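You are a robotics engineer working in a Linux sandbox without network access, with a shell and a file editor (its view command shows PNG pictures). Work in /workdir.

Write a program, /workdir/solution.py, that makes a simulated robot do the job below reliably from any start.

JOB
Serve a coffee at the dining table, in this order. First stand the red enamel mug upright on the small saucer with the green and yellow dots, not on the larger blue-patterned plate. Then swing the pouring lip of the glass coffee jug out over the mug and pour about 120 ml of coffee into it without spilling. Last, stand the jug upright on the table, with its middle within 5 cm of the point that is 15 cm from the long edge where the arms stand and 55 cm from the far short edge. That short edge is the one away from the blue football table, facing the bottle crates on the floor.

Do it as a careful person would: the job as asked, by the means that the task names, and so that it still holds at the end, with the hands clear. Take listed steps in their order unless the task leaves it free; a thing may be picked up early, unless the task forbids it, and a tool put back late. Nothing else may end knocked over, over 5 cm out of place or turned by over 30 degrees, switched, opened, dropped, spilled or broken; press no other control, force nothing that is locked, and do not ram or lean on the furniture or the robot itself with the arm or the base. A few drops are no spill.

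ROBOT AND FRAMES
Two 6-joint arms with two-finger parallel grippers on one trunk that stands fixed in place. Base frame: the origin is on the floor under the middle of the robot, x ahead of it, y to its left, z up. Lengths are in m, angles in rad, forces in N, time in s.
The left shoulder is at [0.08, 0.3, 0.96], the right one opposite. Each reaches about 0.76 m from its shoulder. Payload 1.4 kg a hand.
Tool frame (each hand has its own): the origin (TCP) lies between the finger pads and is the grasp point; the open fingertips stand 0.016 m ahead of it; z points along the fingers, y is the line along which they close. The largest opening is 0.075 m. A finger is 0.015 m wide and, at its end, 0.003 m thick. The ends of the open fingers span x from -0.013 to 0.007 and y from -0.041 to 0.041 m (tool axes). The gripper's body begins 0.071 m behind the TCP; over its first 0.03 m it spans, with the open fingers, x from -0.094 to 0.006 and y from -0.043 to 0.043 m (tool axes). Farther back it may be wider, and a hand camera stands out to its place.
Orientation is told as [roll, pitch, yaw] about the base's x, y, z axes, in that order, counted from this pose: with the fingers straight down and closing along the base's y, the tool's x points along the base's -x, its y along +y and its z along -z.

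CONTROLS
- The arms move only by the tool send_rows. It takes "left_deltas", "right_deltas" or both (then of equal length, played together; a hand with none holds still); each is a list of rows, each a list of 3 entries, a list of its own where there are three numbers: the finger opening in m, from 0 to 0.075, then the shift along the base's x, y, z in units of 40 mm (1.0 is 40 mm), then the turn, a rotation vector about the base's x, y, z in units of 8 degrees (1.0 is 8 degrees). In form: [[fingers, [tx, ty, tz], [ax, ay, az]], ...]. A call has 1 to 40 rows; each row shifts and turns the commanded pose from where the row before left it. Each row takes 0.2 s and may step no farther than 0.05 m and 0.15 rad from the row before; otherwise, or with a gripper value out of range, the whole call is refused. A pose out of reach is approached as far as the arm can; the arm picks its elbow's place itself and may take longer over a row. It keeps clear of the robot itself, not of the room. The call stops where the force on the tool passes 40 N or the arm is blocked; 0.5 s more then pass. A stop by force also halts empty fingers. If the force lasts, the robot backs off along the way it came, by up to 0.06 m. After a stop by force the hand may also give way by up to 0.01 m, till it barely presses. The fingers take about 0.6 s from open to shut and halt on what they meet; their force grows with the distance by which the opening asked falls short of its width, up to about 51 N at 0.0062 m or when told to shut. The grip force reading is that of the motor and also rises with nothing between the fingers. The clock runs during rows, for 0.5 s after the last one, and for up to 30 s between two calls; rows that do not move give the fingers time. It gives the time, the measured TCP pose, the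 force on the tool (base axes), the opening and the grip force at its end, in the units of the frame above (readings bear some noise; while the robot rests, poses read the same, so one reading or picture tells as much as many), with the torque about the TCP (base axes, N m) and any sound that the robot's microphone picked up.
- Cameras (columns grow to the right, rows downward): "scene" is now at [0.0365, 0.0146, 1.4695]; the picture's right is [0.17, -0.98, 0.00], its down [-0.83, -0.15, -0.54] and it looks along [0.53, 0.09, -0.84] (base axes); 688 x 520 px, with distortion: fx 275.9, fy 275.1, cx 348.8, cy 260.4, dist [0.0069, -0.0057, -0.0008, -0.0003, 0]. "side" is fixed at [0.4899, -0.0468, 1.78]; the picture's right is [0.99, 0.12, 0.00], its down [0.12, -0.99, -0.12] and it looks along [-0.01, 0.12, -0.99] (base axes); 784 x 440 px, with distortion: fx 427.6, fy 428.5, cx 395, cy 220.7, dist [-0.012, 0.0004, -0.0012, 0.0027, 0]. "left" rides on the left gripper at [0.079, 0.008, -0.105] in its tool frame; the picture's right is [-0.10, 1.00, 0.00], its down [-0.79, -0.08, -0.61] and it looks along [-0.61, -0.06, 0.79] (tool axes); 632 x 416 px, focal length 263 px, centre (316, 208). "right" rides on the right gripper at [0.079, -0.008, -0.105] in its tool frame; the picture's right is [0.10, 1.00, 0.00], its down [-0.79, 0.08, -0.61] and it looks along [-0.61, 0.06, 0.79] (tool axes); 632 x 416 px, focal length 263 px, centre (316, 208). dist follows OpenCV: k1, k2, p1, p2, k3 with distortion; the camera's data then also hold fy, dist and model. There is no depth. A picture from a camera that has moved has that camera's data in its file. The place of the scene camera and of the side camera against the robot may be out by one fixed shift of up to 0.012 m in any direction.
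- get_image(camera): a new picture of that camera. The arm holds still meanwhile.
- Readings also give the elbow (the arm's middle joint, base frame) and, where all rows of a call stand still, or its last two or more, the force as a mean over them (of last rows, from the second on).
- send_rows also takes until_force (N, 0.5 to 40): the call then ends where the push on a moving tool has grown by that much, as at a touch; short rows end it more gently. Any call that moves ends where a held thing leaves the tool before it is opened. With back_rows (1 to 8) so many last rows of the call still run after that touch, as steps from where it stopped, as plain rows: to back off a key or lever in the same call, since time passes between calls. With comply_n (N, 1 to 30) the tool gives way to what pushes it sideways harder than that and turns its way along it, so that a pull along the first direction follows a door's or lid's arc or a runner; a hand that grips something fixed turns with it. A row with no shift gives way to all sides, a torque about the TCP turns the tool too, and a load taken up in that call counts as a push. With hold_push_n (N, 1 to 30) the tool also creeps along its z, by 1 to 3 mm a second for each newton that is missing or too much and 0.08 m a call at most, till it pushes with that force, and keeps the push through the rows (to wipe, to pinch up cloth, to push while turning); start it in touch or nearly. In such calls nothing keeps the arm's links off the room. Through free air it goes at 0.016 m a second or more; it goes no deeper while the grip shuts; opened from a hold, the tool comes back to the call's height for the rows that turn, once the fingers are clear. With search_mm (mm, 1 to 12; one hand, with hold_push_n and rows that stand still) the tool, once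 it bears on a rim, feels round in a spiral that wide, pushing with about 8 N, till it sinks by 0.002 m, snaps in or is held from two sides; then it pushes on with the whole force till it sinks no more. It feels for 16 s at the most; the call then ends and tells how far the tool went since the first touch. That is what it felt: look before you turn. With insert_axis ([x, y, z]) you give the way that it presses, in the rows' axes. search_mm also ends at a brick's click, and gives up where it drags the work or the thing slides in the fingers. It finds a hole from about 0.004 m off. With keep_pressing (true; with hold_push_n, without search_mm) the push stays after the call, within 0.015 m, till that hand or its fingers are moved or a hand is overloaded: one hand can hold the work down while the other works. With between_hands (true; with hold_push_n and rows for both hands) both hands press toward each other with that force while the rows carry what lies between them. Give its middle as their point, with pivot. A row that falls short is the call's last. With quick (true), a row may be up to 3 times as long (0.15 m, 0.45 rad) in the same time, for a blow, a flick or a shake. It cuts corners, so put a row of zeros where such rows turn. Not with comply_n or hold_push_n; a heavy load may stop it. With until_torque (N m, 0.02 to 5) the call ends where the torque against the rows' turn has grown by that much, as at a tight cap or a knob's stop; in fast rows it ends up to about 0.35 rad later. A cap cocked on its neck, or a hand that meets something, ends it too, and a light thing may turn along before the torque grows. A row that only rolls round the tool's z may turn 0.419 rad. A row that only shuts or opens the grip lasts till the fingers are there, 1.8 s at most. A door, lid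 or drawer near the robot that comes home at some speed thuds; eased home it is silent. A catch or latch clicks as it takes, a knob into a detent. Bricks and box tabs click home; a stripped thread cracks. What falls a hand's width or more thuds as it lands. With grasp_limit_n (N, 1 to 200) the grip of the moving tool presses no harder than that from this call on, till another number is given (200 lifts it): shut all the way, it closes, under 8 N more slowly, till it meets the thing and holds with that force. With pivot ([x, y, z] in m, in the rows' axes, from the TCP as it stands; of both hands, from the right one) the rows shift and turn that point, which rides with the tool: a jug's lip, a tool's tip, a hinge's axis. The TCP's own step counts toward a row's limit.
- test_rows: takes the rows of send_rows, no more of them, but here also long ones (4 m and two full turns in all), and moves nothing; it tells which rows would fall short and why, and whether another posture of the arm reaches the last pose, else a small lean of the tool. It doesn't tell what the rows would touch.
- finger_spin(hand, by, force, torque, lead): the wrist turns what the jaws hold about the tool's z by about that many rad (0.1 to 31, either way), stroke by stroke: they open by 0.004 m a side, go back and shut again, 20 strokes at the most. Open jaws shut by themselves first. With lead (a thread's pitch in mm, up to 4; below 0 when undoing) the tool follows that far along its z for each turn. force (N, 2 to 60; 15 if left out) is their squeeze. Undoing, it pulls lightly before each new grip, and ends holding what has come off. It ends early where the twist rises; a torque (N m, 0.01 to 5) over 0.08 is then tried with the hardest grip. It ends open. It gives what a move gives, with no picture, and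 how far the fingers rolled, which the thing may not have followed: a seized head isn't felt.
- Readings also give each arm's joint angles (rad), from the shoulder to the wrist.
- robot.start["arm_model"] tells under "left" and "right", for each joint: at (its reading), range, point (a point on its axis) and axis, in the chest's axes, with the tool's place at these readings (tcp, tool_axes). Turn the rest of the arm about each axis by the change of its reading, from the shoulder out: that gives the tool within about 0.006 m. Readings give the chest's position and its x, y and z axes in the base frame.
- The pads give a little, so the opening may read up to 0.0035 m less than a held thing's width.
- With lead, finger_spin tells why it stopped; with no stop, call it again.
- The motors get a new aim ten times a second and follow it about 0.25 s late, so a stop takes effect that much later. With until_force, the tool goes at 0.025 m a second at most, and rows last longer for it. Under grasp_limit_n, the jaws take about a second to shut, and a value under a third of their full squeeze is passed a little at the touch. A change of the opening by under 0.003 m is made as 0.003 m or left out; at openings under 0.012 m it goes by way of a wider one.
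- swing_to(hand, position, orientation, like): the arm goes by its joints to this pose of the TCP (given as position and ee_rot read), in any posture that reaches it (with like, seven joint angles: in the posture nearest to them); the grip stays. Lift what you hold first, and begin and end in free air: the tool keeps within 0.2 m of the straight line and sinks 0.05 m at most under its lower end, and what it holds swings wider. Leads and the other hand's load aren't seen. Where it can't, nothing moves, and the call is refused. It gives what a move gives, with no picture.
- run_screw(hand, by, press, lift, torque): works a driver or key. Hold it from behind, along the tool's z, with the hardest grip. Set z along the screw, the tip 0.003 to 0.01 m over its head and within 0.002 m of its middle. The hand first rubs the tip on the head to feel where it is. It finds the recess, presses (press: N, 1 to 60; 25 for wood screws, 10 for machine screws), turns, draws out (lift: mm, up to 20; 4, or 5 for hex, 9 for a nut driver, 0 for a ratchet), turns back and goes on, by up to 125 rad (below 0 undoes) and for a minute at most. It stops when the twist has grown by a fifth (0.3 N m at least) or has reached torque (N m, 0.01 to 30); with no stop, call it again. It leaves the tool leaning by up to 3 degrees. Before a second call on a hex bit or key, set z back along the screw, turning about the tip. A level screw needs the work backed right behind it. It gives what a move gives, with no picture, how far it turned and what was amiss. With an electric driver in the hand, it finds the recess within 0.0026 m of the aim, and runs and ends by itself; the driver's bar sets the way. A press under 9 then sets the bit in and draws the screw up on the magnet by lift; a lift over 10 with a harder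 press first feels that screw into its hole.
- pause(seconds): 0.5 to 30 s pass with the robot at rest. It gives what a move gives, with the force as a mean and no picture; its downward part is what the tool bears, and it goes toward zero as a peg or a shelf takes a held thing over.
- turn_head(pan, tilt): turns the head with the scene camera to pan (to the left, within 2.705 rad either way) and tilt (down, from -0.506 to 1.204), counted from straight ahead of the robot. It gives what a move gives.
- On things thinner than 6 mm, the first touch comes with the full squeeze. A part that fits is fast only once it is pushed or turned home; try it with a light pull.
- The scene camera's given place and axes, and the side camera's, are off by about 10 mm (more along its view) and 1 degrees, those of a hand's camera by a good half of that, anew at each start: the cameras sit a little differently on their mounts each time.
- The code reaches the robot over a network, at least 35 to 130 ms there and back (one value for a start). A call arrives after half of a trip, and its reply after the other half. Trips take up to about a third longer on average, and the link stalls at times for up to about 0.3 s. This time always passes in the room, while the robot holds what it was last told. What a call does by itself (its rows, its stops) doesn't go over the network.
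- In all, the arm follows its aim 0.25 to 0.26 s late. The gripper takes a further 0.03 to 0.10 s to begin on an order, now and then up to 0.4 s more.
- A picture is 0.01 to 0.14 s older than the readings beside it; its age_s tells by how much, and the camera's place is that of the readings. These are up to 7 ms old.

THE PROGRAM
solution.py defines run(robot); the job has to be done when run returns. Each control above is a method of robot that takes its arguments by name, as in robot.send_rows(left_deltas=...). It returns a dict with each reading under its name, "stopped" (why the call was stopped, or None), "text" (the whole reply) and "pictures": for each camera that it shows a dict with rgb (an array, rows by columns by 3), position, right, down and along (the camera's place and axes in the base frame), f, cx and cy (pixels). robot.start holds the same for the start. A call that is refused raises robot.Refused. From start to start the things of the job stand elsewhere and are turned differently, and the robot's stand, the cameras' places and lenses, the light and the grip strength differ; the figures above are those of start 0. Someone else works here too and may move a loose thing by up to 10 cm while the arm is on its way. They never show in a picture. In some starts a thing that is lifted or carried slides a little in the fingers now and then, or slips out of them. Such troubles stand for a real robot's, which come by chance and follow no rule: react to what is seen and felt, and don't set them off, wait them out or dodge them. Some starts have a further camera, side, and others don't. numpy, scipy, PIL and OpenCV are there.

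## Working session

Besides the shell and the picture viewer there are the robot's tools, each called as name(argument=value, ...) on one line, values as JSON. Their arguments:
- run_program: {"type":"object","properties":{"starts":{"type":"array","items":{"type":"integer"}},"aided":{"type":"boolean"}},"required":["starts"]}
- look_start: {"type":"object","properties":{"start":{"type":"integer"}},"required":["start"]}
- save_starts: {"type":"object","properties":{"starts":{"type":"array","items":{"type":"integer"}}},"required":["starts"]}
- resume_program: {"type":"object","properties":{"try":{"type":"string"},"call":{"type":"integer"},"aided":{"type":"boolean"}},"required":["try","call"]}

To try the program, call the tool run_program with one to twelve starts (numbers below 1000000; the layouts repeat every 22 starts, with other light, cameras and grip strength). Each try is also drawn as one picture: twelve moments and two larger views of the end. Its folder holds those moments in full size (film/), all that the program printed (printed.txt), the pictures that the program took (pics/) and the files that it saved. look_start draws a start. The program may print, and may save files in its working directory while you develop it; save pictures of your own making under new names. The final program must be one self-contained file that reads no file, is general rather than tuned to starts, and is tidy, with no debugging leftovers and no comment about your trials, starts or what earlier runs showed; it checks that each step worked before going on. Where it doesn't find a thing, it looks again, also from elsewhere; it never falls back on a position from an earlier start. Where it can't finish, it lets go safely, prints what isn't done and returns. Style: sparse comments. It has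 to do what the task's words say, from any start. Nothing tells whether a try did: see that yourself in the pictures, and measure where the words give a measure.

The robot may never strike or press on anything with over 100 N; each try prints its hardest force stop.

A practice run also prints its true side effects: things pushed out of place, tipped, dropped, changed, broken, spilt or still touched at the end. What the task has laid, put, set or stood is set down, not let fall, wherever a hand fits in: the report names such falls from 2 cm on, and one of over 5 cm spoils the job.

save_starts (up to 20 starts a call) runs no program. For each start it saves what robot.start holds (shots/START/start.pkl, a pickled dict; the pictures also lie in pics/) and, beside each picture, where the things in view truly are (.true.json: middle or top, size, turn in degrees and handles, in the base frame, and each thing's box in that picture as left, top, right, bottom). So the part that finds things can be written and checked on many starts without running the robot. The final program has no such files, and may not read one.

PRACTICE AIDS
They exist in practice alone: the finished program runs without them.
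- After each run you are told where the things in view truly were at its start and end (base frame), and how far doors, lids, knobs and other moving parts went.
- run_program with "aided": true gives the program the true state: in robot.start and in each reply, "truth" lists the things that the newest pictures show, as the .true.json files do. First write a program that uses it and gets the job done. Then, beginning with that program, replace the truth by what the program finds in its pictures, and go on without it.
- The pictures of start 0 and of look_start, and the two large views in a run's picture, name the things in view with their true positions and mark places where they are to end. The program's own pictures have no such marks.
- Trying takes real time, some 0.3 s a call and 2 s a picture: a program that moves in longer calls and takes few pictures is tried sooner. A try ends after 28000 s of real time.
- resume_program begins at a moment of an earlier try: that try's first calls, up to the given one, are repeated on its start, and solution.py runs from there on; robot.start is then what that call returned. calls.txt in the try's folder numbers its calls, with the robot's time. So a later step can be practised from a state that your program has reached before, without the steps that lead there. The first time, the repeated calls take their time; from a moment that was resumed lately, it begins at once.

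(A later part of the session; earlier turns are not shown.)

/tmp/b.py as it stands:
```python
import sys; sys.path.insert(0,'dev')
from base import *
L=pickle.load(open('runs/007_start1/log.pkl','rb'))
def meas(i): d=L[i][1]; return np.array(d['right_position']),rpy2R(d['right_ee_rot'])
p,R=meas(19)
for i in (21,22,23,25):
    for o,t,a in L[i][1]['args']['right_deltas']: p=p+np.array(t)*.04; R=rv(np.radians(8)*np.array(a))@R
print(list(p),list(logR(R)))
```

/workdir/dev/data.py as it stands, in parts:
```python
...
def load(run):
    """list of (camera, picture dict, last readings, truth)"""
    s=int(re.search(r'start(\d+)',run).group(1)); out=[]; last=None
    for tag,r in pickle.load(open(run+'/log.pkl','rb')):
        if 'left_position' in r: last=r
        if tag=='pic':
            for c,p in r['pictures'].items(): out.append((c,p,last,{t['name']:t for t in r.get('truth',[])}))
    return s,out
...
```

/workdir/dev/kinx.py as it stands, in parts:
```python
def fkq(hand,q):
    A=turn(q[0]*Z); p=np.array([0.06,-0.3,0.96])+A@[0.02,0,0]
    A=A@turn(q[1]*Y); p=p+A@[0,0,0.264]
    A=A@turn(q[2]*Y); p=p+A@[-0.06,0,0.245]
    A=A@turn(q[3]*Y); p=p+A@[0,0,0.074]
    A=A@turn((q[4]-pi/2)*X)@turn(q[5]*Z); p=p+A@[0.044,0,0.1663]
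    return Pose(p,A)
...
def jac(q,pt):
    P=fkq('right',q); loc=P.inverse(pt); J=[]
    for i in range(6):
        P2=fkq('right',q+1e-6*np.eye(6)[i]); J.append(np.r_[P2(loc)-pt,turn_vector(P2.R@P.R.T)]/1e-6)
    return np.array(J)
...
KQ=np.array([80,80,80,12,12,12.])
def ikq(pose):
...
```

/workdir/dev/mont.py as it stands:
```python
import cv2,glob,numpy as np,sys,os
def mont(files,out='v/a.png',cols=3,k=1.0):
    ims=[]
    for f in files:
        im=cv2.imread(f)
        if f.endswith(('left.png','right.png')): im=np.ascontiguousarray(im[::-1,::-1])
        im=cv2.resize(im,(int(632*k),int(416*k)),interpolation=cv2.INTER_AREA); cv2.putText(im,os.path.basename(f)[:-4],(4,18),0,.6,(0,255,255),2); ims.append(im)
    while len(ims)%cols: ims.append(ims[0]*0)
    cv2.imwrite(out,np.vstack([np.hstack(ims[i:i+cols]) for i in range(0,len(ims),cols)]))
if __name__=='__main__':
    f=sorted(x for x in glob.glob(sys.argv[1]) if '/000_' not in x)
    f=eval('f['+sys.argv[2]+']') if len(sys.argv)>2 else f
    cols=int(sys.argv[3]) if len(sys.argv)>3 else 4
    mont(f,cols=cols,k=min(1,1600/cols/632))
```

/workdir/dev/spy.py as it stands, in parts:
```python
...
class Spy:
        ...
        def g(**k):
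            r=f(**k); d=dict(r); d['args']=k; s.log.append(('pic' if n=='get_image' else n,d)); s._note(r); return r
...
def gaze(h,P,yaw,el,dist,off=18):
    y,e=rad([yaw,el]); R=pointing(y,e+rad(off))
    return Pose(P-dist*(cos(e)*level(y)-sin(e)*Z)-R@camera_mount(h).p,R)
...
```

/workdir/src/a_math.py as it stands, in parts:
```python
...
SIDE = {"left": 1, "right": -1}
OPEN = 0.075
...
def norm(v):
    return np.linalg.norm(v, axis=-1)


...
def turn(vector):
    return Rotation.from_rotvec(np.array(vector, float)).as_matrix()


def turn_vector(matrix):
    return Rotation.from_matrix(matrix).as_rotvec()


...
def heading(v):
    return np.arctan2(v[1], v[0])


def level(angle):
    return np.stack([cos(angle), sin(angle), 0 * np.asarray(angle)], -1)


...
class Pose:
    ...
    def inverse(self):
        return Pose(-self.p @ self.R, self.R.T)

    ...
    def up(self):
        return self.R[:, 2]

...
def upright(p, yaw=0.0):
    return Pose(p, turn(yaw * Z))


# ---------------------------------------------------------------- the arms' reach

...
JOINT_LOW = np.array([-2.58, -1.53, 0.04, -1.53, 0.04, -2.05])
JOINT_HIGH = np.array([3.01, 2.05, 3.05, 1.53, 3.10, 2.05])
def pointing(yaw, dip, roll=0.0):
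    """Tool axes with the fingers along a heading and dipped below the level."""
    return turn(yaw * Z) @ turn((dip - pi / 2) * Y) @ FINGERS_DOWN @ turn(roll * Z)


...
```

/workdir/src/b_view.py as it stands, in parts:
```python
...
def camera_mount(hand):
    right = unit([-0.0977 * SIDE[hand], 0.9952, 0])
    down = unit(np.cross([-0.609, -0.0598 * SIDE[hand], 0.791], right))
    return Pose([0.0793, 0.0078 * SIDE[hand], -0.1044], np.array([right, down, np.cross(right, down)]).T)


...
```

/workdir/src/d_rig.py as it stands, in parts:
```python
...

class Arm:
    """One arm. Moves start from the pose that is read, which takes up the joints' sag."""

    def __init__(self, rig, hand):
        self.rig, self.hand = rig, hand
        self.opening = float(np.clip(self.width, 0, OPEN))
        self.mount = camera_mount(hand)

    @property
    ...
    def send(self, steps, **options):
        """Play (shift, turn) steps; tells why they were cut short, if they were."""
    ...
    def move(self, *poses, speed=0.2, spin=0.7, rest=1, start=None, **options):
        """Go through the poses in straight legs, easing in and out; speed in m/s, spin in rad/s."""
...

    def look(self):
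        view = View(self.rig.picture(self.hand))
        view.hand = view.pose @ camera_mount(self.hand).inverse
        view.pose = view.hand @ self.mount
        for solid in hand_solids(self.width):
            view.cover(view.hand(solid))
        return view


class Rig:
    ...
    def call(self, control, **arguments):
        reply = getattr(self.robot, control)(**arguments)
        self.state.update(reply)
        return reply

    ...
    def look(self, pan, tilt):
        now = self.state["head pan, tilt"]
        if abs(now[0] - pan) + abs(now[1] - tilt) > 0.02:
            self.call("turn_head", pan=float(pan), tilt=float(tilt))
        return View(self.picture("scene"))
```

```bash
cd /workdir && cat > dev/e5.py <<E
def main(robot):
    rig=Rig(robot); L,Rt=rig.left,rig.right; Rt.opening=0
    p,r=$(python3 /tmp/b.py | sed 's/np.float64//g; s/\] \[/],[/')
    S=dict(c=Pose(p,turn(r)),up=False); g=Rt.pose
    def cmd(T,W=8):
        q=ikq(T); com=T(g.inverse(g.p+[0,0.066,-0.05])); return fkq('right',q+W*jac(q,com)[:,2]/KQ)
    def say(tag,s):
        P=Rt.pose; print(tag,'|',s and s[:50],P.p,np.round(norm(P.p-S['c'].p),3),round(norm(rig.state['right_contact_force']),1))
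        if s: S['up']=False; S['c']=P
    T=g+np.array([0.17,-0.02,0.015])
    s=Rt.move(cmd(g+0.02*Z),cmd(T),start=S['c'],speed=0.06,rest=0); S['c']=cmd(T); S['up']=True; say('out',s)
    def play(tag,steps,**o):
        if not S['up']:
            s=Rt.move(cmd(T),start=S['c'],speed=0.06,rest=0); S['c']=cmd(T); S['up']=True; say('   lift',s)
            if s: return
        if steps is None: rig.call('pause',seconds=2); s=rig.state['stopped']
        else:
            s=Rt.send(steps,**o)
            for a,b in steps: S['c']=Pose(S['c'].p+a,turn(b)@S['c'].R)
        say(tag,s)
    z=(0*X,0*X)
    play('pause',None)
    play('rest 1',[z]); play('rest 6',[z]*6)
    play('40mm',[(-0.004*Y,0*X)]*10); play('40mm rest',[(0.004*Y,0*X)]*10+[z]*3)
    play('15mm',[(-0.005*Y,0*X)]*3); play('15mm rest',[(0.005*Y,0*X)]*3+[z]*3)
    play('4mm',[(-0.004*Y,0*X)]); play('4mm 2',[(0.002*Y,0*X)]*2); play('4mm 3',[(-0.0013*Y,0*X)]*3); play('4mm 5',[(0.0008*Y,0*X)]*5); play('4mm rest',[(-0.004*Y,0*X)]+[z]*3)
    play('-4z',[(-0.004*Z,0*X)]); play('+4z',[(0.004*Z,0*X)]);  play('-4z rest',[(-0.004*Z,0*X)]+[z]*3); play('+4z rest',[(0.004*Z,0*X)]+[z]*3)
    play('roll 1',[(0*X,0.017*X)]); play('roll -1 rest',[(0*X,-0.017*X)]+[z]*3); play('roll 6',[(0*X,0.01*X)]*10); play('roll -6 rest',[(0*X,-0.01*X)]*10+[z]*3)
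E
./mk e5
```

```text
(no output)
```

resume_program(try="007_start1", call=25, aided=true)

```text
start 1: the program ran to its end; ended at 114 s after 21 calls; force stops 0; side effects: coffee maker jug is still touched; picture: runs/014_start1/film.png
truly, at the start (base frame, m): enamel mug middle [0.534, 0.272, 0.799], turned 64.0 degrees; painted saucer middle [0.551, 0.085, 0.772], turned -96.0 degrees; coffee jug middle [0.558, -0.121, 0.812], turned -1.0 degrees; dining table top [0.9, -0.05, 0.76], turned 0.0 degrees; four-six domino middle [0.623, -0.425, 0.765], turned 146.0 degrees; blank-one domino middle [0.628, -0.506, 0.765], turned -111.0 degrees; six-six domino middle [0.702, -0.414, 0.765], turned -169.0 degrees; one-three domino middle [0.71, -0.498, 0.765], turned 95.0 degrees; green chilli sauce bottle middle [0.781, 0.28, 0.837], turned -90.0 degrees; one-two domino middle [0.636, -0.586, 0.765], turned 72.0 degrees; blank-two domino middle [0.785, -0.418, 0.765], turned 143.0 degrees; blue-rimmed glass middle [0.725, 0.57, 0.818], turned 10.0 degrees; two-five domino middle [0.713, -0.583, 0.765], turned 116.0 degrees
truly, at the end (base frame, m): enamel mug middle [0.568, 0.093, 0.807], turned 42.0 degrees; painted saucer middle [0.551, 0.085, 0.772], turned -96.0 degrees; coffee jug middle [0.744, -0.144, 0.814], turned 1.0 degrees; dining table top [0.9, -0.05, 0.76], turned 0.0 degrees; palm basket middle [0.781, 0.05, 0.796], turned 0.0 degrees; tostada middle [0.781, 0.05, 0.783], turned 180.0 degrees; tostada middle [0.781, 0.05, 0.779], turned 0.0 degrees; tostada middle [0.781, 0.05, 0.775], turned 36.0 degrees; tostada middle [0.781, 0.05, 0.771], turned -144.0 degrees; tostada middle [0.781, 0.05, 0.767], turned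 144.0 degrees; six-six domino middle [0.702, -0.414, 0.765], turned -169.0 degrees; blank-two domino middle [0.785, -0.418, 0.765], turned 143.0 degrees; three-three domino middle [0.864, -0.417, 0.765], turned 149.0 degrees; four-six domino middle [0.623, -0.425, 0.765], turned 146.0 degrees; blank-blank domino middle [0.952, -0.406, 0.765], turned 126.0 degrees; one-three domino middle [0.71, -0.498, 0.765], turned 95.0 degrees
out | None [ 0.7317 -0.1749  0.9017] 0.082 10.1
pause | None [ 0.7318 -0.1751  0.9014] 0.082 7.6
rest 1 | stopped in row 1 (right hand): the arm was blocked [ 0.7232 -0.1789  0.8629] 0.122 2.5
   lift | stopped in row 14 (right hand): the arm was blocke [ 0.7359 -0.1747  0.864 ] 0.119 3.2
   lift | stopped in row 13 (right hand): the arm was blocke [ 0.7455 -0.1744  0.8693] 0.114 5.1
   lift | stopped in row 13 (right hand): the arm was blocke [ 0.7467 -0.1743  0.871 ] 0.112 4.9
   lift | stopped in row 13 (right hand): the arm was blocke [ 0.7442 -0.1754  0.8643] 0.119 4.9
   lift | stopped in row 13 (right hand): the arm was blocke [ 0.7446 -0.1749  0.8643] 0.119 6.2
   lift | stopped in row 13 (right hand): the arm was blocke [ 0.7464 -0.1739  0.8642] 0.119 6.1
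   lift | stopped in row 13 (right hand): the arm was blocke [ 0.7441 -0.1742  0.8644] 0.119 3.6
   lift | stopped in row 13 (right hand): the arm was blocke [ 0.7473 -0.1727  0.8644] 0.119 2.2
   lift | stopped in row 13 (right hand): the arm was blocke [ 0.7487 -0.1723  0.8741] 0.109 4.5
   lift | stopped in row 13 (right hand): the arm was blocke [ 0.7435 -0.1738  0.8668] 0.116 4.8
   lift | stopped in row 13 (right hand): the arm was blocke [ 0.7454 -0.1731  0.8685] 0.114 5.3
   lift | stopped in row 13 (right hand): the arm was blocke [ 0.7452 -0.1738  0.8664] 0.117 6.1
   lift | stopped in row 13 (right hand): the arm was blocke [ 0.7453 -0.1735  0.8656] 0.117 5.2
   lift | stopped in row 13 (right hand): the arm was blocke [ 0.7456 -0.1732  0.8672] 0.116 4.9
   lift | stopped in row 13 (right hand): the arm was blocke [ 0.7461 -0.1732  0.8665] 0.116 5.5
   lift | stopped in row 13 (right hand): the arm was blocke [ 0.7462 -0.1734  0.8665] 0.116 5.1
   lift | stopped in row 13 (right hand): the arm was blocke [ 0.7472 -0.1721  0.8666] 0.116 5.4
   lift | stopped in row 13 (right hand): the arm was blocke [ 0.7455 -0.1733  0.8662] 0.117 4.7
```

```bash
cd /workdir && cat > dev/feas4.py <<'E'
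import json
exec(open('src/a_math.py').read())
np.set_printoptions(precision=3,suppress=True,linewidth=220)
LAY=json.load(open('dev/layouts.json'))
K=np.array([80,80,80,13,13,13.])
def vjudge(p,R,com,W=9.0):
    wrist=p-R@[0.044,0,0.1663]-[0.06,-0.3,0.96]; z=R[...,2]; x=R[...,0]; y=R[...,1]
    swing=np.arctan2(wrist[...,1],wrist[...,0]); out,across=level(swing),level(swing+pi/2); dot=lambda a,b:(a*b).sum(-1)
    pitch=np.arctan2(dot(z,out),z[...,2])%(2*pi); bend=-np.arcsin(np.clip(dot(z,across),-1,1))
    hinge=cos(pitch)[...,None]*out-sin(pitch)[...,None]*Z; roll=np.arctan2(-dot(y,hinge),dot(x,hinge))
    r,h=dot(wrist,out)-.02-.074*sin(pitch),wrist[...,2]-.074*cos(pitch); span=np.hypot(r,h); u,f=.264,.2522
    elbow=np.arccos(np.clip((span**2-u*u-f*f)/(2*u*f),-1,1)); lift=np.arctan2(r,h)-np.arctan2(f*sin(elbow),u+f*cos(elbow))
    q=np.stack([swing,lift,elbow+.24,pitch-lift-elbow-.24,bend+pi/2,roll],-1)
    S=np.array([0.06,-0.3,0.96])+0.02*out; E=S+u*(sin(lift)[...,None]*out+cos(lift)[...,None]*Z); Wp=S+r[...,None]*out+h[...,None]*Z; B=wrist+[0.06,-0.3,0.96]
    dev=0; dq=[0*swing]
    for k,(pt,ax) in zip(K[1:],((S,across),(E,across),(Wp,across),(B,hinge),(B,z))):
        d=W*np.cross(ax,com-pt)[...,2]/k; dev=dev+d[...,None]*np.cross(ax,p-pt); dq.append(d)
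    qc=q+np.stack(dq,-1)
    s=np.minimum(np.minimum(np.minimum(q,qc)-JOINT_LOW,JOINT_HIGH-np.maximum(q,qc)).min(-1),10*(u+f-span))
    return s,norm(dev),q
def gripC(dip,psi): return Pose([-0.102,0,0.045],pointing(-pi/2+psi,dip))
def gripA(dip,psi,s=1): return Pose([-0.072,0,0.0945],turn(dip*X)@pointing(-pi/2,0,s*pi/2)@turn(s*psi*Y))
AZ=rad(np.arange(-60,250,5.)); TH=rad([40,52,66])
RJ=np.array([[turn(a*Z)@turn(t*Y) for t in TH] for a in AZ])
SS=np.array([l['painted saucer']['centre'] for l in LAY.values()]); SS[:,2]=0.891
def table(G):
    lip=SS[:,None,None]-0.02*level(AZ)[None,:,None]; Jp=lip-RJ@[0.046,0,0.105]
    p=Jp+RJ@G.p; R=np.broadcast_to(RJ@G.R,p.shape+(3,)); com=Jp+RJ@[0.012,0,0.04]
    s,d,q=vjudge(p,R,com); return s.min(2),d.max(2)
if __name__=='__main__':
    rows=[]
    for name,G in [(f'A{s:+d} {d} {p}',gripA(rad(d),rad(p),s)) for s in (1,-1) for d in range(0,181,15) for p in (-30,-15,0,15,30,45)]+[(f'C {d} {p}',gripC(rad(d),rad(p))) for d in (15,25,35,45,55) for p in range(-30,211,15)]:
        s,d=table(G); c=np.where(s>0.12,d,1); b=c.min(1); rows.append((name,b,np.degrees(AZ[c.argmin(1)]),G))
    rows.sort(key=lambda r:np.sort(r[1])[-2]+np.minimum(r[1],0.12).mean())
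    for n,b,a,G in rows[:28]: print(n,np.round(G.up,2),np.round(b*1000).astype(int).clip(0,199),np.percentile(a[b<1],[0,50,100]))
    for fam in ('A+1','A-1','C'):
        print(fam)
        for k in (4,5,9,2,0,19):
            o=sorted([r for r in rows if r[0].startswith(fam)],key=lambda r:r[1][k])[:6]; print('  ',k,[(r[0][3 if fam!='C' else 1:],int(r[1][k]*1000),int(r[2][k])) for r in o])
E
python3 dev/feas4.py
```

```text
A-1 0 15 [ 0.26 -0.97 -0.  ] [ 44  54  44  43 199  55  50  50  45  56  51  42  51  43  51  48  45  43  44  31  33  50] [45. 55. 70.]
A-1 0 30 [ 0.5  -0.87 -0.  ] [46 54 46 45 69 58 52 51 45 58 53 43 52 45 53 49 47 43 44 32 35 51] [25. 45. 70.]
A-1 180 30 [ 0.5   0.87 -0.  ] [46 54 46 45 66 57 52 51 45 60 54 43 53 45 53 49 47 43 44 32 34 51] [15. 25. 40.]
C 15 0 [ 0.   -0.97 -0.26] [49 55 48 46 60 57 51 56 50 58 54 46 56 48 54 51 48 48 49 38 41 55] [60. 75. 85.]
C 25 -15 [-0.23 -0.88 -0.42] [47 54 46 49 63 60 54 54 48 56 53 44 54 46 52 49 51 46 47 45 43 53] [70. 85. 95.]
C 25 195 [-0.23  0.88 -0.42] [50 55 46 46 60 59 54 53 48 59 54 47 51 49 53 50 48 46 47 49 45 50] [-45. -15.   0.]
C 15 165 [ 0.25  0.93 -0.26] [45 57 45 45 72 61 52 51 47 61 56 43 54 44 51 49 47 45 46 34 36 53] [-5. 10. 25.]
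C 15 15 [ 0.25 -0.93 -0.26] [46 56 45 44 70 62 52 52 46 63 55 43 52 45 54 48 46 45 46 35 35 51] [40. 60. 80.]
C 15 180 [ 0.    0.97 -0.26] [47 57 48 48 62 56 56 55 51 62 56 45 53 46 55 52 50 48 49 42 43 52] [-25.   -2.5  10. ]
A-1 165 15 [ 0.26  0.93 -0.25] [ 48  56  47  46 199  60  54  53  48  61  55  44  55  47  54  51  48  45  46  33  36  53] [-5.  5. 25.]
C 35 195 [-0.21  0.79 -0.57] [51 60 52 52 70 60 55 55 50 60 60 49 57 51 59 56 54 52 49 41 42 56] [-40. -20. -10.]
A-1 15 15 [ 0.26 -0.93 -0.25] [ 48  56  47  46 199  60  54  53  47  62  55  45  55  47  54  51  49  45  46  34  35  53] [40. 60. 75.]
C 35 -15 [-0.21 -0.79 -0.57] [53 59 52 50 68 60 55 55 54 62 58 50 60 52 58 55 52 52 53 42 41 58] [ 75.   92.5 105. ]
A-1 180 45 [ 0.71  0.71 -0.  ] [46 57 46 44 77 66 53 52 45 66 56 43 54 45 55 50 46 43 44 32 34 53] [20. 30. 50.]
C 25 0 [ 0.   -0.91 -0.42] [51 57 50 53 66 63 58 57 52 59 56 48 57 50 55 53 55 50 51 41 44 56] [65. 80. 90.]
C 25 180 [ 0.    0.91 -0.42] [54 58 50 50 68 62 57 57 53 63 57 52 55 53 56 54 52 50 51 45 45 54] [-30. -10.   0.]
A+1 180 0 [0. 1. 0.] [52 57 52 52 70 63 56 56 50 63 56 48 59 50 61 58 55 52 48 39 44 58] [ -5.  10. 235.]
A-1 0 45 [ 0.71 -0.71  0.  ] [45 60 45 45 81 66 53 52 45 68 55 43 56 44 54 49 47 43 44 32 34 52] [15.  37.5 70. ]
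C 35 180 [ 0.    0.82 -0.57] [49 57 49 49 80 65 56 56 52 66 56 47 54 48 55 53 51 50 50 40 41 53] [-30. -15.   0.]
A+1 0 0 [ 0. -1. -0.] [54 62 53 50 68 64 57 56 55 65 61 50 57 53 60 56 53 53 54 41 44 55] [ 50.   62.5 160. ]
C 35 0 [ 0.   -0.82 -0.57] [50 60 50 48 78 66 52 52 51 67 55 48 56 50 54 52 50 50 50 41 44 55] [ 70.   82.5 110. ]
C 45 -30 [-0.35 -0.61 -0.71] [ 52  58  51  49 199  63  58  58  52  64  57  49  58  51  56  54  51  51  51  40  43  57] [ 90. 105. 115.]
C 25 165 [ 0.23  0.88 -0.42] [48 61 49 49 79 69 56 55 47 70 60 46 58 48 59 52 51 45 46 35 36 57] [-10.   0.  15.]
A-1 15 30 [ 0.5  -0.84 -0.22] [46 60 46 45 80 65 56 55 46 72 58 43 56 45 58 51 47 43 45 33 35 54] [35.  57.5 85. ]
A-1 165 30 [ 0.5   0.84 -0.22] [ 46  61  46  45 199  65  55  55  47  70  60  43  57  45  55  52  47  44  45  32  34  53] [ 5. 10. 30.]
C 45 210 [-0.35  0.61 -0.71] [ 50  59  50  50 199  63  58  58  53  68  58  48  60  49  57  55  53  50  51  39  40  55] [-50. -35. -20.]
C 25 15 [ 0.23 -0.88 -0.42] [50 60 49 47 82 70 56 56 46 71 59 43 56 49 58 51 49 45 46 36 39 54] [ 50.  70. 100.]
C 45 195 [-0.18  0.68 -0.71] [ 54  59  51  51 199  62  58  58  53  67  58  52  60  54  57  55  53  51  52  41  45  59] [-50. -30. -20.]
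A+1
   4 [(' 0 0', 68, 70), (' 165 -15', 69, 5), (' 180 0', 69, 20), (' 15 -15', 73, 90), (' 0 15', 76, 65), (' 165 0', 76, 10)]
   5 [(' 180 0', 62, 14), (' 0 0', 63, 65), (' 180 15', 66, 25), (' 0 15', 66, 55), (' 165 -15', 68, -5), (' 15 -15', 69, 85)]
   9 [(' 180 0', 63, 14), (' 0 0', 65, 65), (' 180 15', 67, 25), (' 0 15', 68, 55), (' 165 -15', 69, -5), (' 15 -15', 71, 85)]
   2 [(' 180 0', 51, -5), (' 0 0', 52, 50), (' 180 15', 56, 5), (' 45 45', 56, 100), (' 135 45', 56, -55), (' 0 15', 56, 40)]
   0 [(' 180 0', 51, 10), (' 0 0', 53, 65), (' 180 15', 56, 20), (' 45 45', 56, 115), (' 135 45', 57, -40), (' 0 15', 57, 55)]
   19 [(' 75 45', 31, 105), (' 105 45', 32, -59), (' 75 30', 33, 90), (' 105 30', 33, -55), (' 75 15', 35, 95), (' 90 15', 36, 115)]
A-1
   4 [(' 180 30', 65, 25), (' 0 30', 69, 70), (' 180 45', 77, 25), (' 15 30', 79, 85), (' 0 45', 81, 70), (' 0 15', 1000, -59)]
   5 [(' 0 15', 55, 59), (' 180 15', 55, 20), (' 180 30', 57, 25), (' 0 30', 57, 55), (' 165 15', 59, 5), (' 15 15', 60, 75)]
   9 [(' 0 15', 56, 59), (' 180 15', 56, 20), (' 0 30', 58, 55), (' 180 30', 59, 20), (' 165 15', 60, 5), (' 15 15', 61, 75)]
   2 [(' 0 15', 43, 45), (' 180 15', 43, 0), (' 0 45', 44, 20), (' 165 30', 45, 5), (' 180 45', 45, 20), (' 180 30', 45, 14)]
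   0 [(' 0 15', 44, 59), (' 180 15', 44, 14), (' 0 45', 45, 35), (' 165 30', 45, 20), (' 180 45', 45, 35), (' 180 30', 45, 29)]
   19 [(' 0 15', 31, 45), (' 165 45', 32, 14), (' 180 30', 32, 14), (' 0 30', 32, 25), (' 180 45', 32, 25), (' 165 30', 32, 5)]
C
   4 [(' 15 -15', 55, 85), (' 15 195', 56, 5), (' 25 195', 60, 0), (' 15 0', 60, 80), (' 15 180', 61, 10), (' 25 -15', 63, 95)]
   5 [(' 15 195', 55, -5), (' 15 180', 56, 5), (' 15 -15', 56, 85), (' 15 0', 56, 75), (' 35 210', 58, -20), (' 35 -30', 59, 100)]
   9 [(' 15 -15', 52, 80), (' 15 195', 56, -5), (' 25 -15', 56, 85), (' 15 0', 58, 75), (' 35 210', 59, -20), (' 25 0', 59, 80)]
   2 [(' 15 165', 44, 0), (' 15 15', 45, 45), (' 25 195', 45, -25), (' 25 -15', 46, 70), (' 55 0', 46, 85), (' 45 180', 46, -29)]
   0 [(' 15 165', 44, 14), (' 15 15', 45, 59), (' 45 180', 46, -14), (' 25 -15', 46, 85), (' 55 0', 47, 100), (' 15 180', 47, 0)]
   19 [(' 55 75', 29, 90), (' 55 120', 29, -40), (' 45 75', 29, 80), (' 45 105', 29, -45), (' 55 60', 30, 80), (' 55 105', 30, -55)]
```

```bash
cd /workdir && cat > dev/feas5.py <<'E'
exec(open('dev/feas4.py').read().split("if __name__")[0])
JS=np.array([[*l['coffee jug']['centre'][:2],0.76] for l in LAY.values()])
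GS=np.array([upright(l['dining table']['top'],rad(l['dining table']['yaw']))([-0.23,-0.13,0]) for l in LAY.values()])
R0=np.array([turn(a*Z) for a in AZ])
def stand(G,P,W,back=0.06):
    out=[]
    for g,dz in ((G,0),(G@Pose(-back*Z),0),(G,0.05)):
        Jp=P[:,None]+0*R0[:,0]+dz*Z; p=Jp+R0@g.p; R=np.broadcast_to(R0@g.R,p.shape+(3,)); out.append(vjudge(p,R,Jp+0.04*Z,W if g is G else 0))
    return np.min([o[0] for o in out],0),out[2][1]
def win(ok):
    a=np.degrees(AZ[ok]); return f'{a.min():.0f}..{a.max():.0f}' if ok.any() else '-'
for name,G in [(f'A+ {d} {p}',gripA(rad(d),rad(p))) for d in (0,8,15) for p in (-20,-10,0)]+[(f'A- {d} {p}',gripA(rad(d),rad(p),-1)) for d in (0,10) for p in (30,)]+[(f'C {d} {p}',gripC(rad(d),rad(p))) for d,p in ((35,-15),(35,0),(30,-10),(40,-15))]:
    s,d=table(G); ks=(4,5,9,1,2,0,11,19,20); half=(np.degrees(AZ)>20)&(np.degrees(AZ)<135)
    print(name); print('  pour',[f'{k}:{win((s[k]>.12)&(d[k]<.072)&half)} ({1000*np.where((s[k]>.12)&half,d[k],1).min():.0f})' for k in ks])
    s,d=stand(G,JS,9); print('  pick',[f'{k}:{win((s[k]>.1)&(np.degrees(AZ)>20))}' for k in (4,12,2,1,3,17,19,20)],'fail',((s>.1).sum(1)==0).sum())
    s,d=stand(G,GS,8); print('  put ',[f'{k}:{win((s[k]>.1)&(np.degrees(AZ)>20))}' for k in (0,11,1,4,2,3,19,20)],'fail',((s>.1).sum(1)==0).sum())
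print(GS[:,:2].T)
E
python3 dev/feas5.py
```

```text
A+ 0 -20
  pour ['4:- (112)', '5:- (1000)', '9:- (1000)', '1:- (1000)', '2:- (1000)', '0:- (1000)', '11:- (1000)', '19:- (1000)', '20:- (1000)']
  pick ['4:65..150', '12:55..145', '2:115..150', '1:155..185', '3:155..165', '17:155..165', '19:115..150', '20:135..140'] fail 0
  put  ['0:65..125', '11:65..150', '1:60..150', '4:135..170', '2:130..160', '3:130..160', '19:110..145', '20:135..160'] fail 0
A+ 0 -10
  pour ['4:- (84)', '5:- (101)', '9:- (98)', '1:- (101)', '2:- (85)', '0:- (1000)', '11:- (1000)', '19:- (1000)', '20:- (1000)']
  pick ['4:55..140', '12:45..135', '2:110..140', '1:145..175', '3:150..155', '17:145..150', '19:105..135', '20:125..130'] fail 0
  put  ['0:55..120', '11:60..145', '1:110..145', '4:130..160', '2:120..150', '3:120..150', '19:105..135', '20:125..150'] fail 0
A+ 0 0
  pour ['4:70..70 (68)', '5:65..70 (64)', '9:65..70 (65)', '1:65..70 (62)', '2:50..60 (53)', '0:65..75 (54)', '11:75..75 (50)', '19:115..130 (58)', '20:120..130 (62)']
  pick ['4:45..135', '12:100..130', '2:100..130', '1:135..160', '3:140..140', '17:135..140', '19:95..125', '20:115..115'] fail 0
  put  ['0:45..115', '11:50..135', '1:105..135', '4:120..150', '2:110..145', '3:110..145', '19:95..125', '20:115..140'] fail 0
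A+ 8 -20
  pour ['4:- (91)', '5:- (108)', '9:- (106)', '1:- (1000)', '2:- (1000)', '0:- (1000)', '11:- (1000)', '19:- (1000)', '20:- (1000)']
  pick ['4:70..150', '12:60..145', '2:55..150', '1:75..190', '3:135..170', '17:135..170', '19:40..150', '20:110..145'] fail 0
  put  ['0:70..130', '11:75..155', '1:65..155', '4:70..170', '2:55..160', '3:55..160', '19:35..145', '20:115..165'] fail 0
A+ 8 -10
  pour ['4:80..80 (69)', '5:75..80 (64)', '9:75..75 (66)', '1:75..80 (63)', '2:70..70 (67)', '0:85..85 (68)', '11:- (89)', '19:- (1000)', '20:- (1000)']
  pick ['4:65..140', '12:55..140', '2:50..140', '1:125..175', '3:125..160', '17:125..160', '19:30..140', '20:100..135'] fail 0
  put  ['0:60..120', '11:65..145', '1:55..145', '4:65..160', '2:50..150', '3:50..150', '19:30..135', '20:105..155'] fail 0
A+ 8 0
  pour ['4:- (78)', '5:70..70 (68)', '9:70..70 (69)', '1:70..70 (66)', '2:55..65 (58)', '0:70..80 (59)', '11:80..90 (55)', '19:60..130 (53)', '20:55..130 (50)']
  pick ['4:55..135', '12:45..130', '2:40..130', '1:115..165', '3:115..150', '17:115..145', '19:75..125', '20:90..125'] fail 0
  put  ['0:55..115', '11:55..135', '1:50..135', '4:55..150', '2:40..145', '3:40..145', '19:75..125', '20:95..145'] fail 0
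A+ 15 -20
  pour ['4:- (82)', '5:- (90)', '9:- (85)', '1:- (98)', '2:- (1000)', '0:- (1000)', '11:- (1000)', '19:- (1000)', '20:- (1000)']
  pick ['4:75..150', '12:70..145', '2:65..150', '1:80..185', '3:115..180', '17:115..180', '19:45..145', '20:95..155'] fail 0
  put  ['0:75..125', '11:80..155', '1:70..155', '4:80..170', '2:65..160', '3:65..160', '19:45..145', '20:60..165'] fail 0
A+ 15 -10
  pour ['4:- (72)', '5:80..80 (68)', '9:80..80 (70)', '1:80..80 (67)', '2:65..75 (58)', '0:80..90 (59)', '11:90..100 (56)', '19:80..85 (66)', '20:75..80 (63)']
  pick ['4:70..140', '12:60..135', '2:55..140', '1:75..175', '3:105..170', '17:105..165', '19:35..135', '20:85..145'] fail 0
  put  ['0:70..120', '11:75..145', '1:65..145', '4:70..160', '2:55..150', '3:55..150', '19:35..135', '20:55..155'] fail 0
A+ 15 0
  pour ['4:- (81)', '5:- (77)', '9:- (73)', '1:75..75 (70)', '2:60..65 (62)', '0:75..80 (63)', '11:85..95 (60)', '19:65..75 (58)', '20:60..70 (55)']
  pick ['4:65..135', '12:55..130', '2:50..130', '1:70..165', '3:100..155', '17:100..155', '19:30..125', '20:75..130'] fail 0
  put  ['0:65..115', '11:65..135', '1:60..135', '4:65..150', '2:50..140', '3:50..140', '19:30..120', '20:45..140'] fail 0
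A- 0 30
  pour ['4:70..70 (69)', '5:55..60 (58)', '9:55..60 (58)', '1:50..60 (54)', '2:30..45 (46)', '0:45..60 (46)', '11:55..70 (43)', '19:25..50 (32)', '20:25..45 (35)']
  pick ['4:25..135', '12:25..125', '2:95..115', '1:130..130', '3:-', '17:-', '19:90..90', '20:-'] fail 6
  put  ['0:30..115', '11:25..135', '1:25..125', '4:25..130', '2:105..115', '3:105..115', '19:90..90', '20:-'] fail 1
A- 10 30
  pour ['4:- (76)', '5:65..70 (62)', '9:65..70 (64)', '1:60..70 (57)', '2:35..55 (45)', '0:50..70 (46)', '11:60..80 (43)', '19:30..60 (32)', '20:30..55 (35)']
  pick ['4:25..125', '12:25..115', '2:25..110', '1:25..120', '3:-', '17:100..100', '19:70..85', '20:-'] fail 0
  put  ['0:30..115', '11:25..130', '1:25..120', '4:25..120', '2:25..105', '3:25..105', '19:65..85', '20:85..95'] fail 0
C 35 -15
  pour ['4:105..105 (68)', '5:95..105 (60)', '9:95..105 (62)', '1:95..105 (59)', '2:80..100 (52)', '0:95..115 (53)', '11:105..130 (50)', '19:80..120 (42)', '20:75..115 (41)']
  pick ['4:50..125', '12:40..120', '2:25..125', '1:40..170', '3:30..180', '17:30..180', '19:25..130', '20:25..155'] fail 0
  put  ['0:-', '11:55..125', '1:40..130', '4:40..150', '2:25..140', '3:25..140', '19:25..125', '20:25..155'] fail 1
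C 35 0
  pour ['4:- (78)', '5:95..100 (66)', '9:95..100 (67)', '1:90..100 (60)', '2:70..95 (50)', '0:85..110 (50)', '11:95..120 (48)', '19:70..115 (41)', '20:70..110 (44)']
  pick ['4:35..120', '12:25..115', '2:25..120', '1:30..155', '3:25..165', '17:25..160', '19:25..115', '20:25..140'] fail 0
  put  ['0:60..85', '11:40..120', '1:25..120', '4:25..140', '2:25..130', '3:25..130', '19:25..115', '20:25..140'] fail 0
C 30 -10
  pour ['4:95..100 (64)', '5:90..100 (60)', '9:90..100 (62)', '1:90..100 (59)', '2:75..95 (52)', '0:90..110 (53)', '11:100..120 (50)', '19:75..115 (43)', '20:75..110 (46)']
  pick ['4:45..130', '12:35..125', '2:25..130', '1:40..170', '3:30..175', '17:30..170', '19:25..130', '20:25..150'] fail 0
  put  ['0:70..95', '11:50..130', '1:35..135', '4:35..150', '2:25..145', '3:25..145', '19:25..125', '20:25..150'] fail 0
C 40 -15
  pour ['4:- (79)', '5:100..110 (62)', '9:100..105 (63)', '1:100..110 (61)', '2:85..105 (54)', '0:100..120 (55)', '11:110..130 (52)', '19:85..125 (44)', '20:80..120 (43)']
  pick ['4:55..115', '12:40..115', '2:25..120', '1:40..165', '3:25..180', '17:25..180', '19:25..125', '20:25..155'] fail 0
  put  ['0:-', '11:55..115', '1:40..120', '4:40..145', '2:25..135', '3:25..135', '19:25..125', '20:25..150'] fail 1
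[[ 0.742  0.67   0.62   0.62   0.62   0.67   0.62   0.67   0.67   0.67   0.67   0.671  0.62   0.62   0.67   0.67   0.67   0.62   0.62   0.57   0.57   0.67 ]
 [-0.078 -0.18  -0.28  -0.28  -0.13  -0.18  -0.23  -0.28  -0.28  -0.08  -0.28  -0.078 -0.28  -0.33  -0.08  -0.28  -0.28  -0.33  -0.33  -0.48  -0.33  -0.18 ]]
```

```bash
cd /workdir && python3 - <<'E'
s=open('src/a_math.py').read()
i=s.index("# ---------------------------------------------------------------- the arms' reach")
s=s[:i]+'''# ---------------------------------------------------------------- the arms' reach and sag

FINGERS_DOWN = np.diag([-1.0, 1.0, -1.0])
JOINT_LOW = np.array([-2.58, -1.53, 0.04, -1.53, 0.04, -2.05])
JOINT_HIGH = np.array([3.01, 2.05, 3.05, 1.53, 3.10, 2.05])
STIFFNESS = np.array([80, 80, 80, 13, 13, 13])
SHOULDER = np.array([0.06, -0.3, 0.96])
UPPER_ARM, FOREARM, WRIST = 0.264, 0.2522, 0.074
HAND = np.array([0.044, 0, 0.1663])

Load = namedtuple("Load", "weight middle")
NO_LOAD = Load(0.0, 0 * Z)


def pointing(yaw, dip, roll=0.0):
    """Tool axes with the fingers along a heading and dipped below the level."""
    return turn(yaw * Z) @ turn((dip - pi / 2) * Y) @ FINGERS_DOWN @ turn(roll * Z)


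def bearing(hand, p):
    return heading(p - SHOULDER * [1, -SIDE[hand], 1])


def as_right(hand, pose):
    mirror = np.diag([1.0, -SIDE[hand], 1.0])
    return Pose(mirror @ pose.p, mirror @ pose.R @ mirror)


def joints_for(pose):
    """The right arm's joint angles at a tool pose, and how much farther it could stretch."""
    R, wrist = pose.R, pose(-HAND) - SHOULDER
    swing = heading(wrist)
    out, across = level(swing), level(swing + pi / 2)
    pitch = np.arctan2(R[:, 2] @ out, R[2, 2]) % (2 * pi)
    bend = -np.arcsin(np.clip(R[:, 2] @ across, -1, 1))
    hinge = cos(pitch) * out - sin(pitch) * Z
    roll = np.arctan2(-R[:, 1] @ hinge, R[:, 0] @ hinge)
    r, h = wrist @ out - 0.02 - WRIST * sin(pitch), wrist[2] - WRIST * cos(pitch)
    span = np.hypot(r, h)
    elbow = np.arccos(np.clip((span ** 2 - UPPER_ARM ** 2 - FOREARM ** 2) / (2 * UPPER_ARM * FOREARM), -1, 1))
    lift = np.arctan2(r, h) - np.arctan2(FOREARM * sin(elbow), UPPER_ARM + FOREARM * cos(elbow))
    angles = np.array([swing, lift, elbow + 0.24, pitch - lift - elbow - 0.24, bend + pi / 2, roll])
    return angles, UPPER_ARM + FOREARM - span


def chain(q):
    """The right arm's tool pose at these angles, with a point and the axis of each joint."""
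    out, across = level(q[0]), level(q[0] + pi / 2)
    points = [SHOULDER, SHOULDER + 0.02 * out]
    for length, pitch in zip((UPPER_ARM, FOREARM, WRIST), np.cumsum(q[1:4]) - [0, 0.24, 0]):
        points.append(points[-1] + length * (sin(pitch) * out + cos(pitch) * Z))
    wrist = turn(q[0] * Z) @ turn(q[1:4].sum() * Y)
    R = wrist @ turn((q[4] - pi / 2) * X) @ turn(q[5] * Z)
    axes = [Z, across, across, across, wrist[:, 0], R[:, 2]]
    return Pose(points[-1] + R @ HAND, R), np.array(points + points[-1:]), np.array(axes)


def braced(hand, pose, load):
    """The pose to command so that the soft joints come to rest at `pose` under a load."""
    if not load.weight:
        return pose
    q = joints_for(as_right(hand, pose))[0]
    tool, points, axes = chain(q)
    middle = tool(load.middle * [1, -SIDE[hand], 1])
    sag = load.weight * np.cross(axes, middle - points)[:, 2] / STIFFNESS
    return as_right(hand, chain(q + sag)[0] @ tool.inverse) @ pose


def slack(hand, pose):
    """How far the arm stays from its joint limits and its full stretch; below 0 is out of reach."""
    q, spare = joints_for(as_right(hand, pose))
    return min((q - JOINT_LOW).min(), (JOINT_HIGH - q).min(), 10 * spare)

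'''
open('src/a_math.py','w').write(s)
s=open('src/d_rig.py').read()
a=s.index('class Arm:'); b=s.index('    def look(self):')
s=s[:a]+'''def step(a, b):
    return b.p - a.p, turn_vector(b.R @ a.R.T)


def stepped(pose, shift, twist):
    return Pose(pose.p + shift, turn(twist) @ pose.R)


def eased(knots, speed, spin):
    """Poses 0.2 s apart along straight legs, easing in and out; speed in m/s, spin in rad/s."""
    legs = [step(a, b) for a, b in zip(knots, knots[1:])]
    times = np.cumsum([0] + [max(norm(shift) / speed, norm(twist) / spin, 1e-3) for shift, twist in legs])
    ramp = min(3, int(times[-1] / 0.4))
    count = int(np.ceil(times[-1] / 0.2)) + ramp
    pace = np.minimum(np.minimum(np.arange(1, count + 1), np.arange(count, 0, -1)), ramp + 1)
    path = []
    for t in times[-1] * np.cumsum(pace) / pace.sum():
        i = min(np.searchsorted(times, t), len(legs)) - 1
        part = (t - times[i]) / (times[i + 1] - times[i])
        path.append(stepped(knots[i], part * legs[i][0], part * legs[i][1]))
    return path


class Arm:
    """One arm. It keeps track of the commanded pose, which leads the measured one under a load."""

    def __init__(self, rig, hand):
        self.rig, self.hand = rig, hand
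        self.opening = float(np.clip(self.width, 0, OPEN))
        self.mount = camera_mount(hand)
        self.command = self.aim = self.pose
        self.load = NO_LOAD

    @property
    def pose(self):
        rolled = Rotation.from_euler("xyz", self.rig.state[self.hand + "_ee_rot"]).as_matrix()
        return Pose(self.rig.state[self.hand + "_position"], rolled @ FINGERS_DOWN)

    @property
    def width(self):
        return self.rig.state[self.hand + "_width"]

    def send(self, commands, **options):
        """Play commanded poses, one a row; tells why they were cut short, if they were."""
        rows = []
        for command in commands:
            shift, twist = step(self.command, command)
            parts = int(max(norm(shift) / 0.049, norm(twist) / 0.148)) + 1
            rows += [[self.opening, (shift / parts / 0.04).tolist(), (twist / parts / rad(8)).tolist()]] * parts
            self.command = command
        for i in range(0, len(rows), 40):
            reply = self.rig.call("send_rows", **{self.hand + "_deltas": rows[i:i + 40]}, **options)
            cut = reply["stopped"] or next((key for key in reply if "out of reach" in key), None)
            if cut:
                self.command = self.aim = self.pose
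                return cut
        return None

    def course(self, poses, speed, spin):
        path = eased([self.aim, *poses], speed, spin)
        self.aim = poses[-1]
        return [braced(self.hand, pose, self.load) for pose in path]

    def shift_load(self, load, rows):
        """Commands that take a load up, or hand it over to the table, without moving the tool."""
        middle, weights = (load if load.weight else self.load).middle, np.linspace(self.load.weight, load.weight, rows + 1)
        self.load = load
        return [braced(self.hand, self.aim, Load(weight, middle)) for weight in weights[1:]]

    def move(self, *poses, speed=0.2, spin=0.7, rest=1, **options):
        commands = self.course(poses, speed, spin)
        return self.send(commands + commands[-1:] * rest, **options)

    def nudge(self, pose, speed=0.05, spin=0.25, rest=1):
        """Move by what the measured pose lacks of `pose`."""
        return self.move(stepped(self.aim, *step(self.pose, pose)), speed=speed, spin=spin, rest=rest)

    def settle(self, pose, within=0.0015):
        """Work off what friction leaves of a move."""
        for _ in range(3):
            shift, twist = step(self.pose, pose)
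            if (norm(shift) < within and norm(twist) < 8 * within) or self.nudge(pose):
                return

    def grip(self, opening, **options):
        self.opening = opening
        self.send([self.command] * 4, **options)

'''+s[b:]
open('src/d_rig.py','w').write(s)
E
cat > /tmp/c.py <<'E'
exec(open('src/a_math.py').read()+open('dev/kinx.py').read())
rng=np.random.default_rng(0)
for i in range(3):
    q=np.array([0.3,0.7,2.3,-1,1.8,1.6])+rng.normal(0,.2,6); P=fkq('right',q); Q=chain(joints_for(P)[0])[0]; print(norm(P.p-Q.p),norm(turn_vector(P.R@Q.R.T)), braced('right',P,Load(9,np.array([0.066,0,0]))).p-P.p)
E
python3 /tmp/c.py
cat > dev/e6.py <<'E'
def main(robot):
    rig=Rig(robot); Rt=rig.right; Rt.opening=0
    for dip,x in ((30,0.72),(22,0.74),(15,0.76)):
        g=Pose([x,-0.29,0.84],pointing(0,rad(dip)))
        Rt.move(g+0.06*Z,g,speed=0.1); Rt.settle(g); print('---',dip,slack('right',g+(-0.04*Z)))
        for i in range(12):
            s=Rt.move(Rt.aim+(-0.006*Z),speed=0.03,rest=1); P=Rt.pose
            print(s,P.p,np.round(np.degrees(np.arcsin(-P.up[2])),1),'cam z',np.round((P@Rt.mount).p[2]-0.76,4),np.round((P.p-Rt.command.p)[2],3),rig.state['right_contact_force'])
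            if (P.p-Rt.command.p)[2]>0.018: break
        rig.left.look() if dip<30 else (rig.left.move(gaze('left',Rt.pose.p-0.1*X,-80,15,0.35)),rig.left.look())
        Rt.move(g+0.03*Z)
E
./mk e6
```

```text
2.482534153247273e-16 2.2611745743021508e-16 [0.02930047 0.01522957 0.07063774]
1.594436429147036e-16 3.7224822413822794e-16 [0.01346951 0.01101891 0.08898628]
1.1102230246251565e-16 8.675172192928612e-17 [-0.0040911   0.00055911  0.10033746]
```

run_program(starts=[4], aided=true)

```text
start 4: the program ran to its end; ended at 48 s after 36 calls; force stops 0; side effects: none; picture: runs/015_start4/film.png
truly, at the start (base frame, m): enamel mug middle [0.631, 0.414, 0.799], turned -62.0 degrees; painted saucer middle [0.533, 0.186, 0.772], turned -159.0 degrees; coffee jug middle [0.682, -0.104, 0.812], turned 77.0 degrees; dining table top [0.85, 0.0, 0.76], turned 0.0 degrees; four-six domino middle [0.573, -0.375, 0.765], turned 146.0 degrees; blank-one domino middle [0.578, -0.456, 0.765], turned -111.0 degrees; six-six domino middle [0.652, -0.364, 0.765], turned -169.0 degrees; one-two domino middle [0.586, -0.536, 0.765], turned 72.0 degrees; blank-two domino middle [0.735, -0.368, 0.765], turned 143.0 degrees; two-five domino middle [0.663, -0.533, 0.765], turned 116.0 degrees; two-six domino middle [0.575, -0.618, 0.765], turned 58.0 degrees; three-four domino middle [0.736, -0.45, 0.765], turned 100.0 degrees; blue-rimmed glass middle [0.675, 0.62, 0.818], turned 10.0 degrees; three-three domino middle [0.814, -0.367, 0.765], turned 149.0 degrees; two-two domino middle [0.666, -0.627, 0.765], turned -17.0 degrees
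truly, at the end (base frame, m): enamel mug middle [0.631, 0.414, 0.799], turned -62.0 degrees; painted saucer middle [0.533, 0.186, 0.772], turned -159.0 degrees; coffee jug middle [0.682, -0.104, 0.812], turned 77.0 degrees; dining table top [0.85, 0.0, 0.76], turned 0.0 degrees; blank-two domino middle [0.735, -0.368, 0.765], turned 143.0 degrees; three-three domino middle [0.814, -0.367, 0.765], turned 149.0 degrees; six-six domino middle [0.652, -0.364, 0.765], turned -169.0 degrees; blank-blank domino middle [0.902, -0.356, 0.765], turned 126.0 degrees; one-three domino middle [0.66, -0.448, 0.765], turned 95.0 degrees; four-six domino middle [0.573, -0.375, 0.765], turned 146.0 degrees; two-three domino middle [0.901, -0.458, 0.765], turned -104.0 degrees; five-five domino middle [0.978, -0.366, 0.765], turned 50.0 degrees; blank-three domino middle [0.735, -0.527, 0.765], turned 155.0 degrees; blank-one domino middle [0.578, -0.456, 0.765], turned -111.0 degrees; two-four domino middle [0.815, -0.544, 0.765], turned 69.0 degrees; two-five domino middle [0.663, -0.533, 0.765], turned 116.0 degrees
--- 30 0.6220686987369939
None [ 0.7198 -0.2901  0.8321] 29.9 cam z 0.0554 0.01 [-0.4, -0.1, 2.1]
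None [ 0.7199 -0.2904  0.8271] 29.7 cam z 0.05 0.011 [-0.5, -0.6, 1.4]
None [ 0.7196 -0.2905  0.8221] 29.7 cam z 0.045 0.012 [1.2, 0.1, 2.2]
None [ 0.7199 -0.2902  0.8169] 29.7 cam z 0.0398 0.012 [0.1, 0.5, 1.7]
None [ 0.7186 -0.2898  0.8071] 30.1 cam z 0.0308 0.009 [-1.1, -0.3, 2.0]
None [ 0.7187 -0.2899  0.8013] 30.1 cam z 0.025 0.009 [-2.8, -0.5, 2.0]
None [ 0.7185 -0.2898  0.7945] 30.2 cam z 0.0184 0.008 [-1.8, -0.9, 2.0]
None [ 0.7184 -0.2896  0.789 ] 30.2 cam z 0.0129 0.009 [-2.5, 0.1, 2.5]
None [ 0.7183 -0.2903  0.7884] 30.2 cam z 0.0123 0.014 [-6.8, -0.2, 5.0]
None [ 0.7186 -0.2901  0.7871] 30.3 cam z 0.0113 0.019 [-8.4, -0.6, 7.5]
--- 22 0.6148839461717553
None [ 0.7395 -0.2903  0.8327] 22.1 cam z 0.0385 0.008 [-2.5, -0.6, 1.1]
None [ 0.739  -0.29    0.8248] 22.3 cam z 0.0311 0.007 [-5.1, 0.0, 1.9]
None [ 0.7387 -0.2899  0.8185] 22.4 cam z 0.025 0.006 [-4.0, -0.6, 2.5]
None [ 0.7383 -0.2903  0.8103] 22.6 cam z 0.0173 0.004 [-6.6, -0.2, 2.5]
None [ 0.739  -0.2896  0.8102] 22.5 cam z 0.0169 0.01 [-8.2, -1.0, 4.9]
None [ 0.7405 -0.29    0.8106] 22.3 cam z 0.0169 0.016 [-7.0, -0.3, 6.5]
None [ 0.7413 -0.2895  0.8106] 22.1 cam z 0.0164 0.022 [-10.2, -0.2, 7.3]
--- 15 0.5351550670376543
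None [ 0.7598 -0.29    0.8311] 15.4 cam z 0.0224 0.002 [-6.5, -0.8, 2.1]
None [ 0.7606 -0.2897  0.8316] 14.9 cam z 0.0218 0.009 [-3.6, 0.3, 2.5]
None [ 0.7618 -0.2896  0.8316] 14.6 cam z 0.0212 0.015 [-8.4, 0.6, 4.5]
None [ 0.764  -0.2892  0.8326] 14.2 cam z 0.0213 0.022 [-5.5, -0.4, 5.8]
```

```bash
cd /workdir && ls runs/015_start4/pics; python3 dev/mont.py 'runs/015_start4/pics/*.png' : 2
```

```text
000_left.json
000_left.png
000_right.json
000_right.png
000_scene.json
000_scene.png
000_side.json
000_side.png
018_left.json
018_left.png
031_left.json
031_left.png
043_left.json
043_left.png
```

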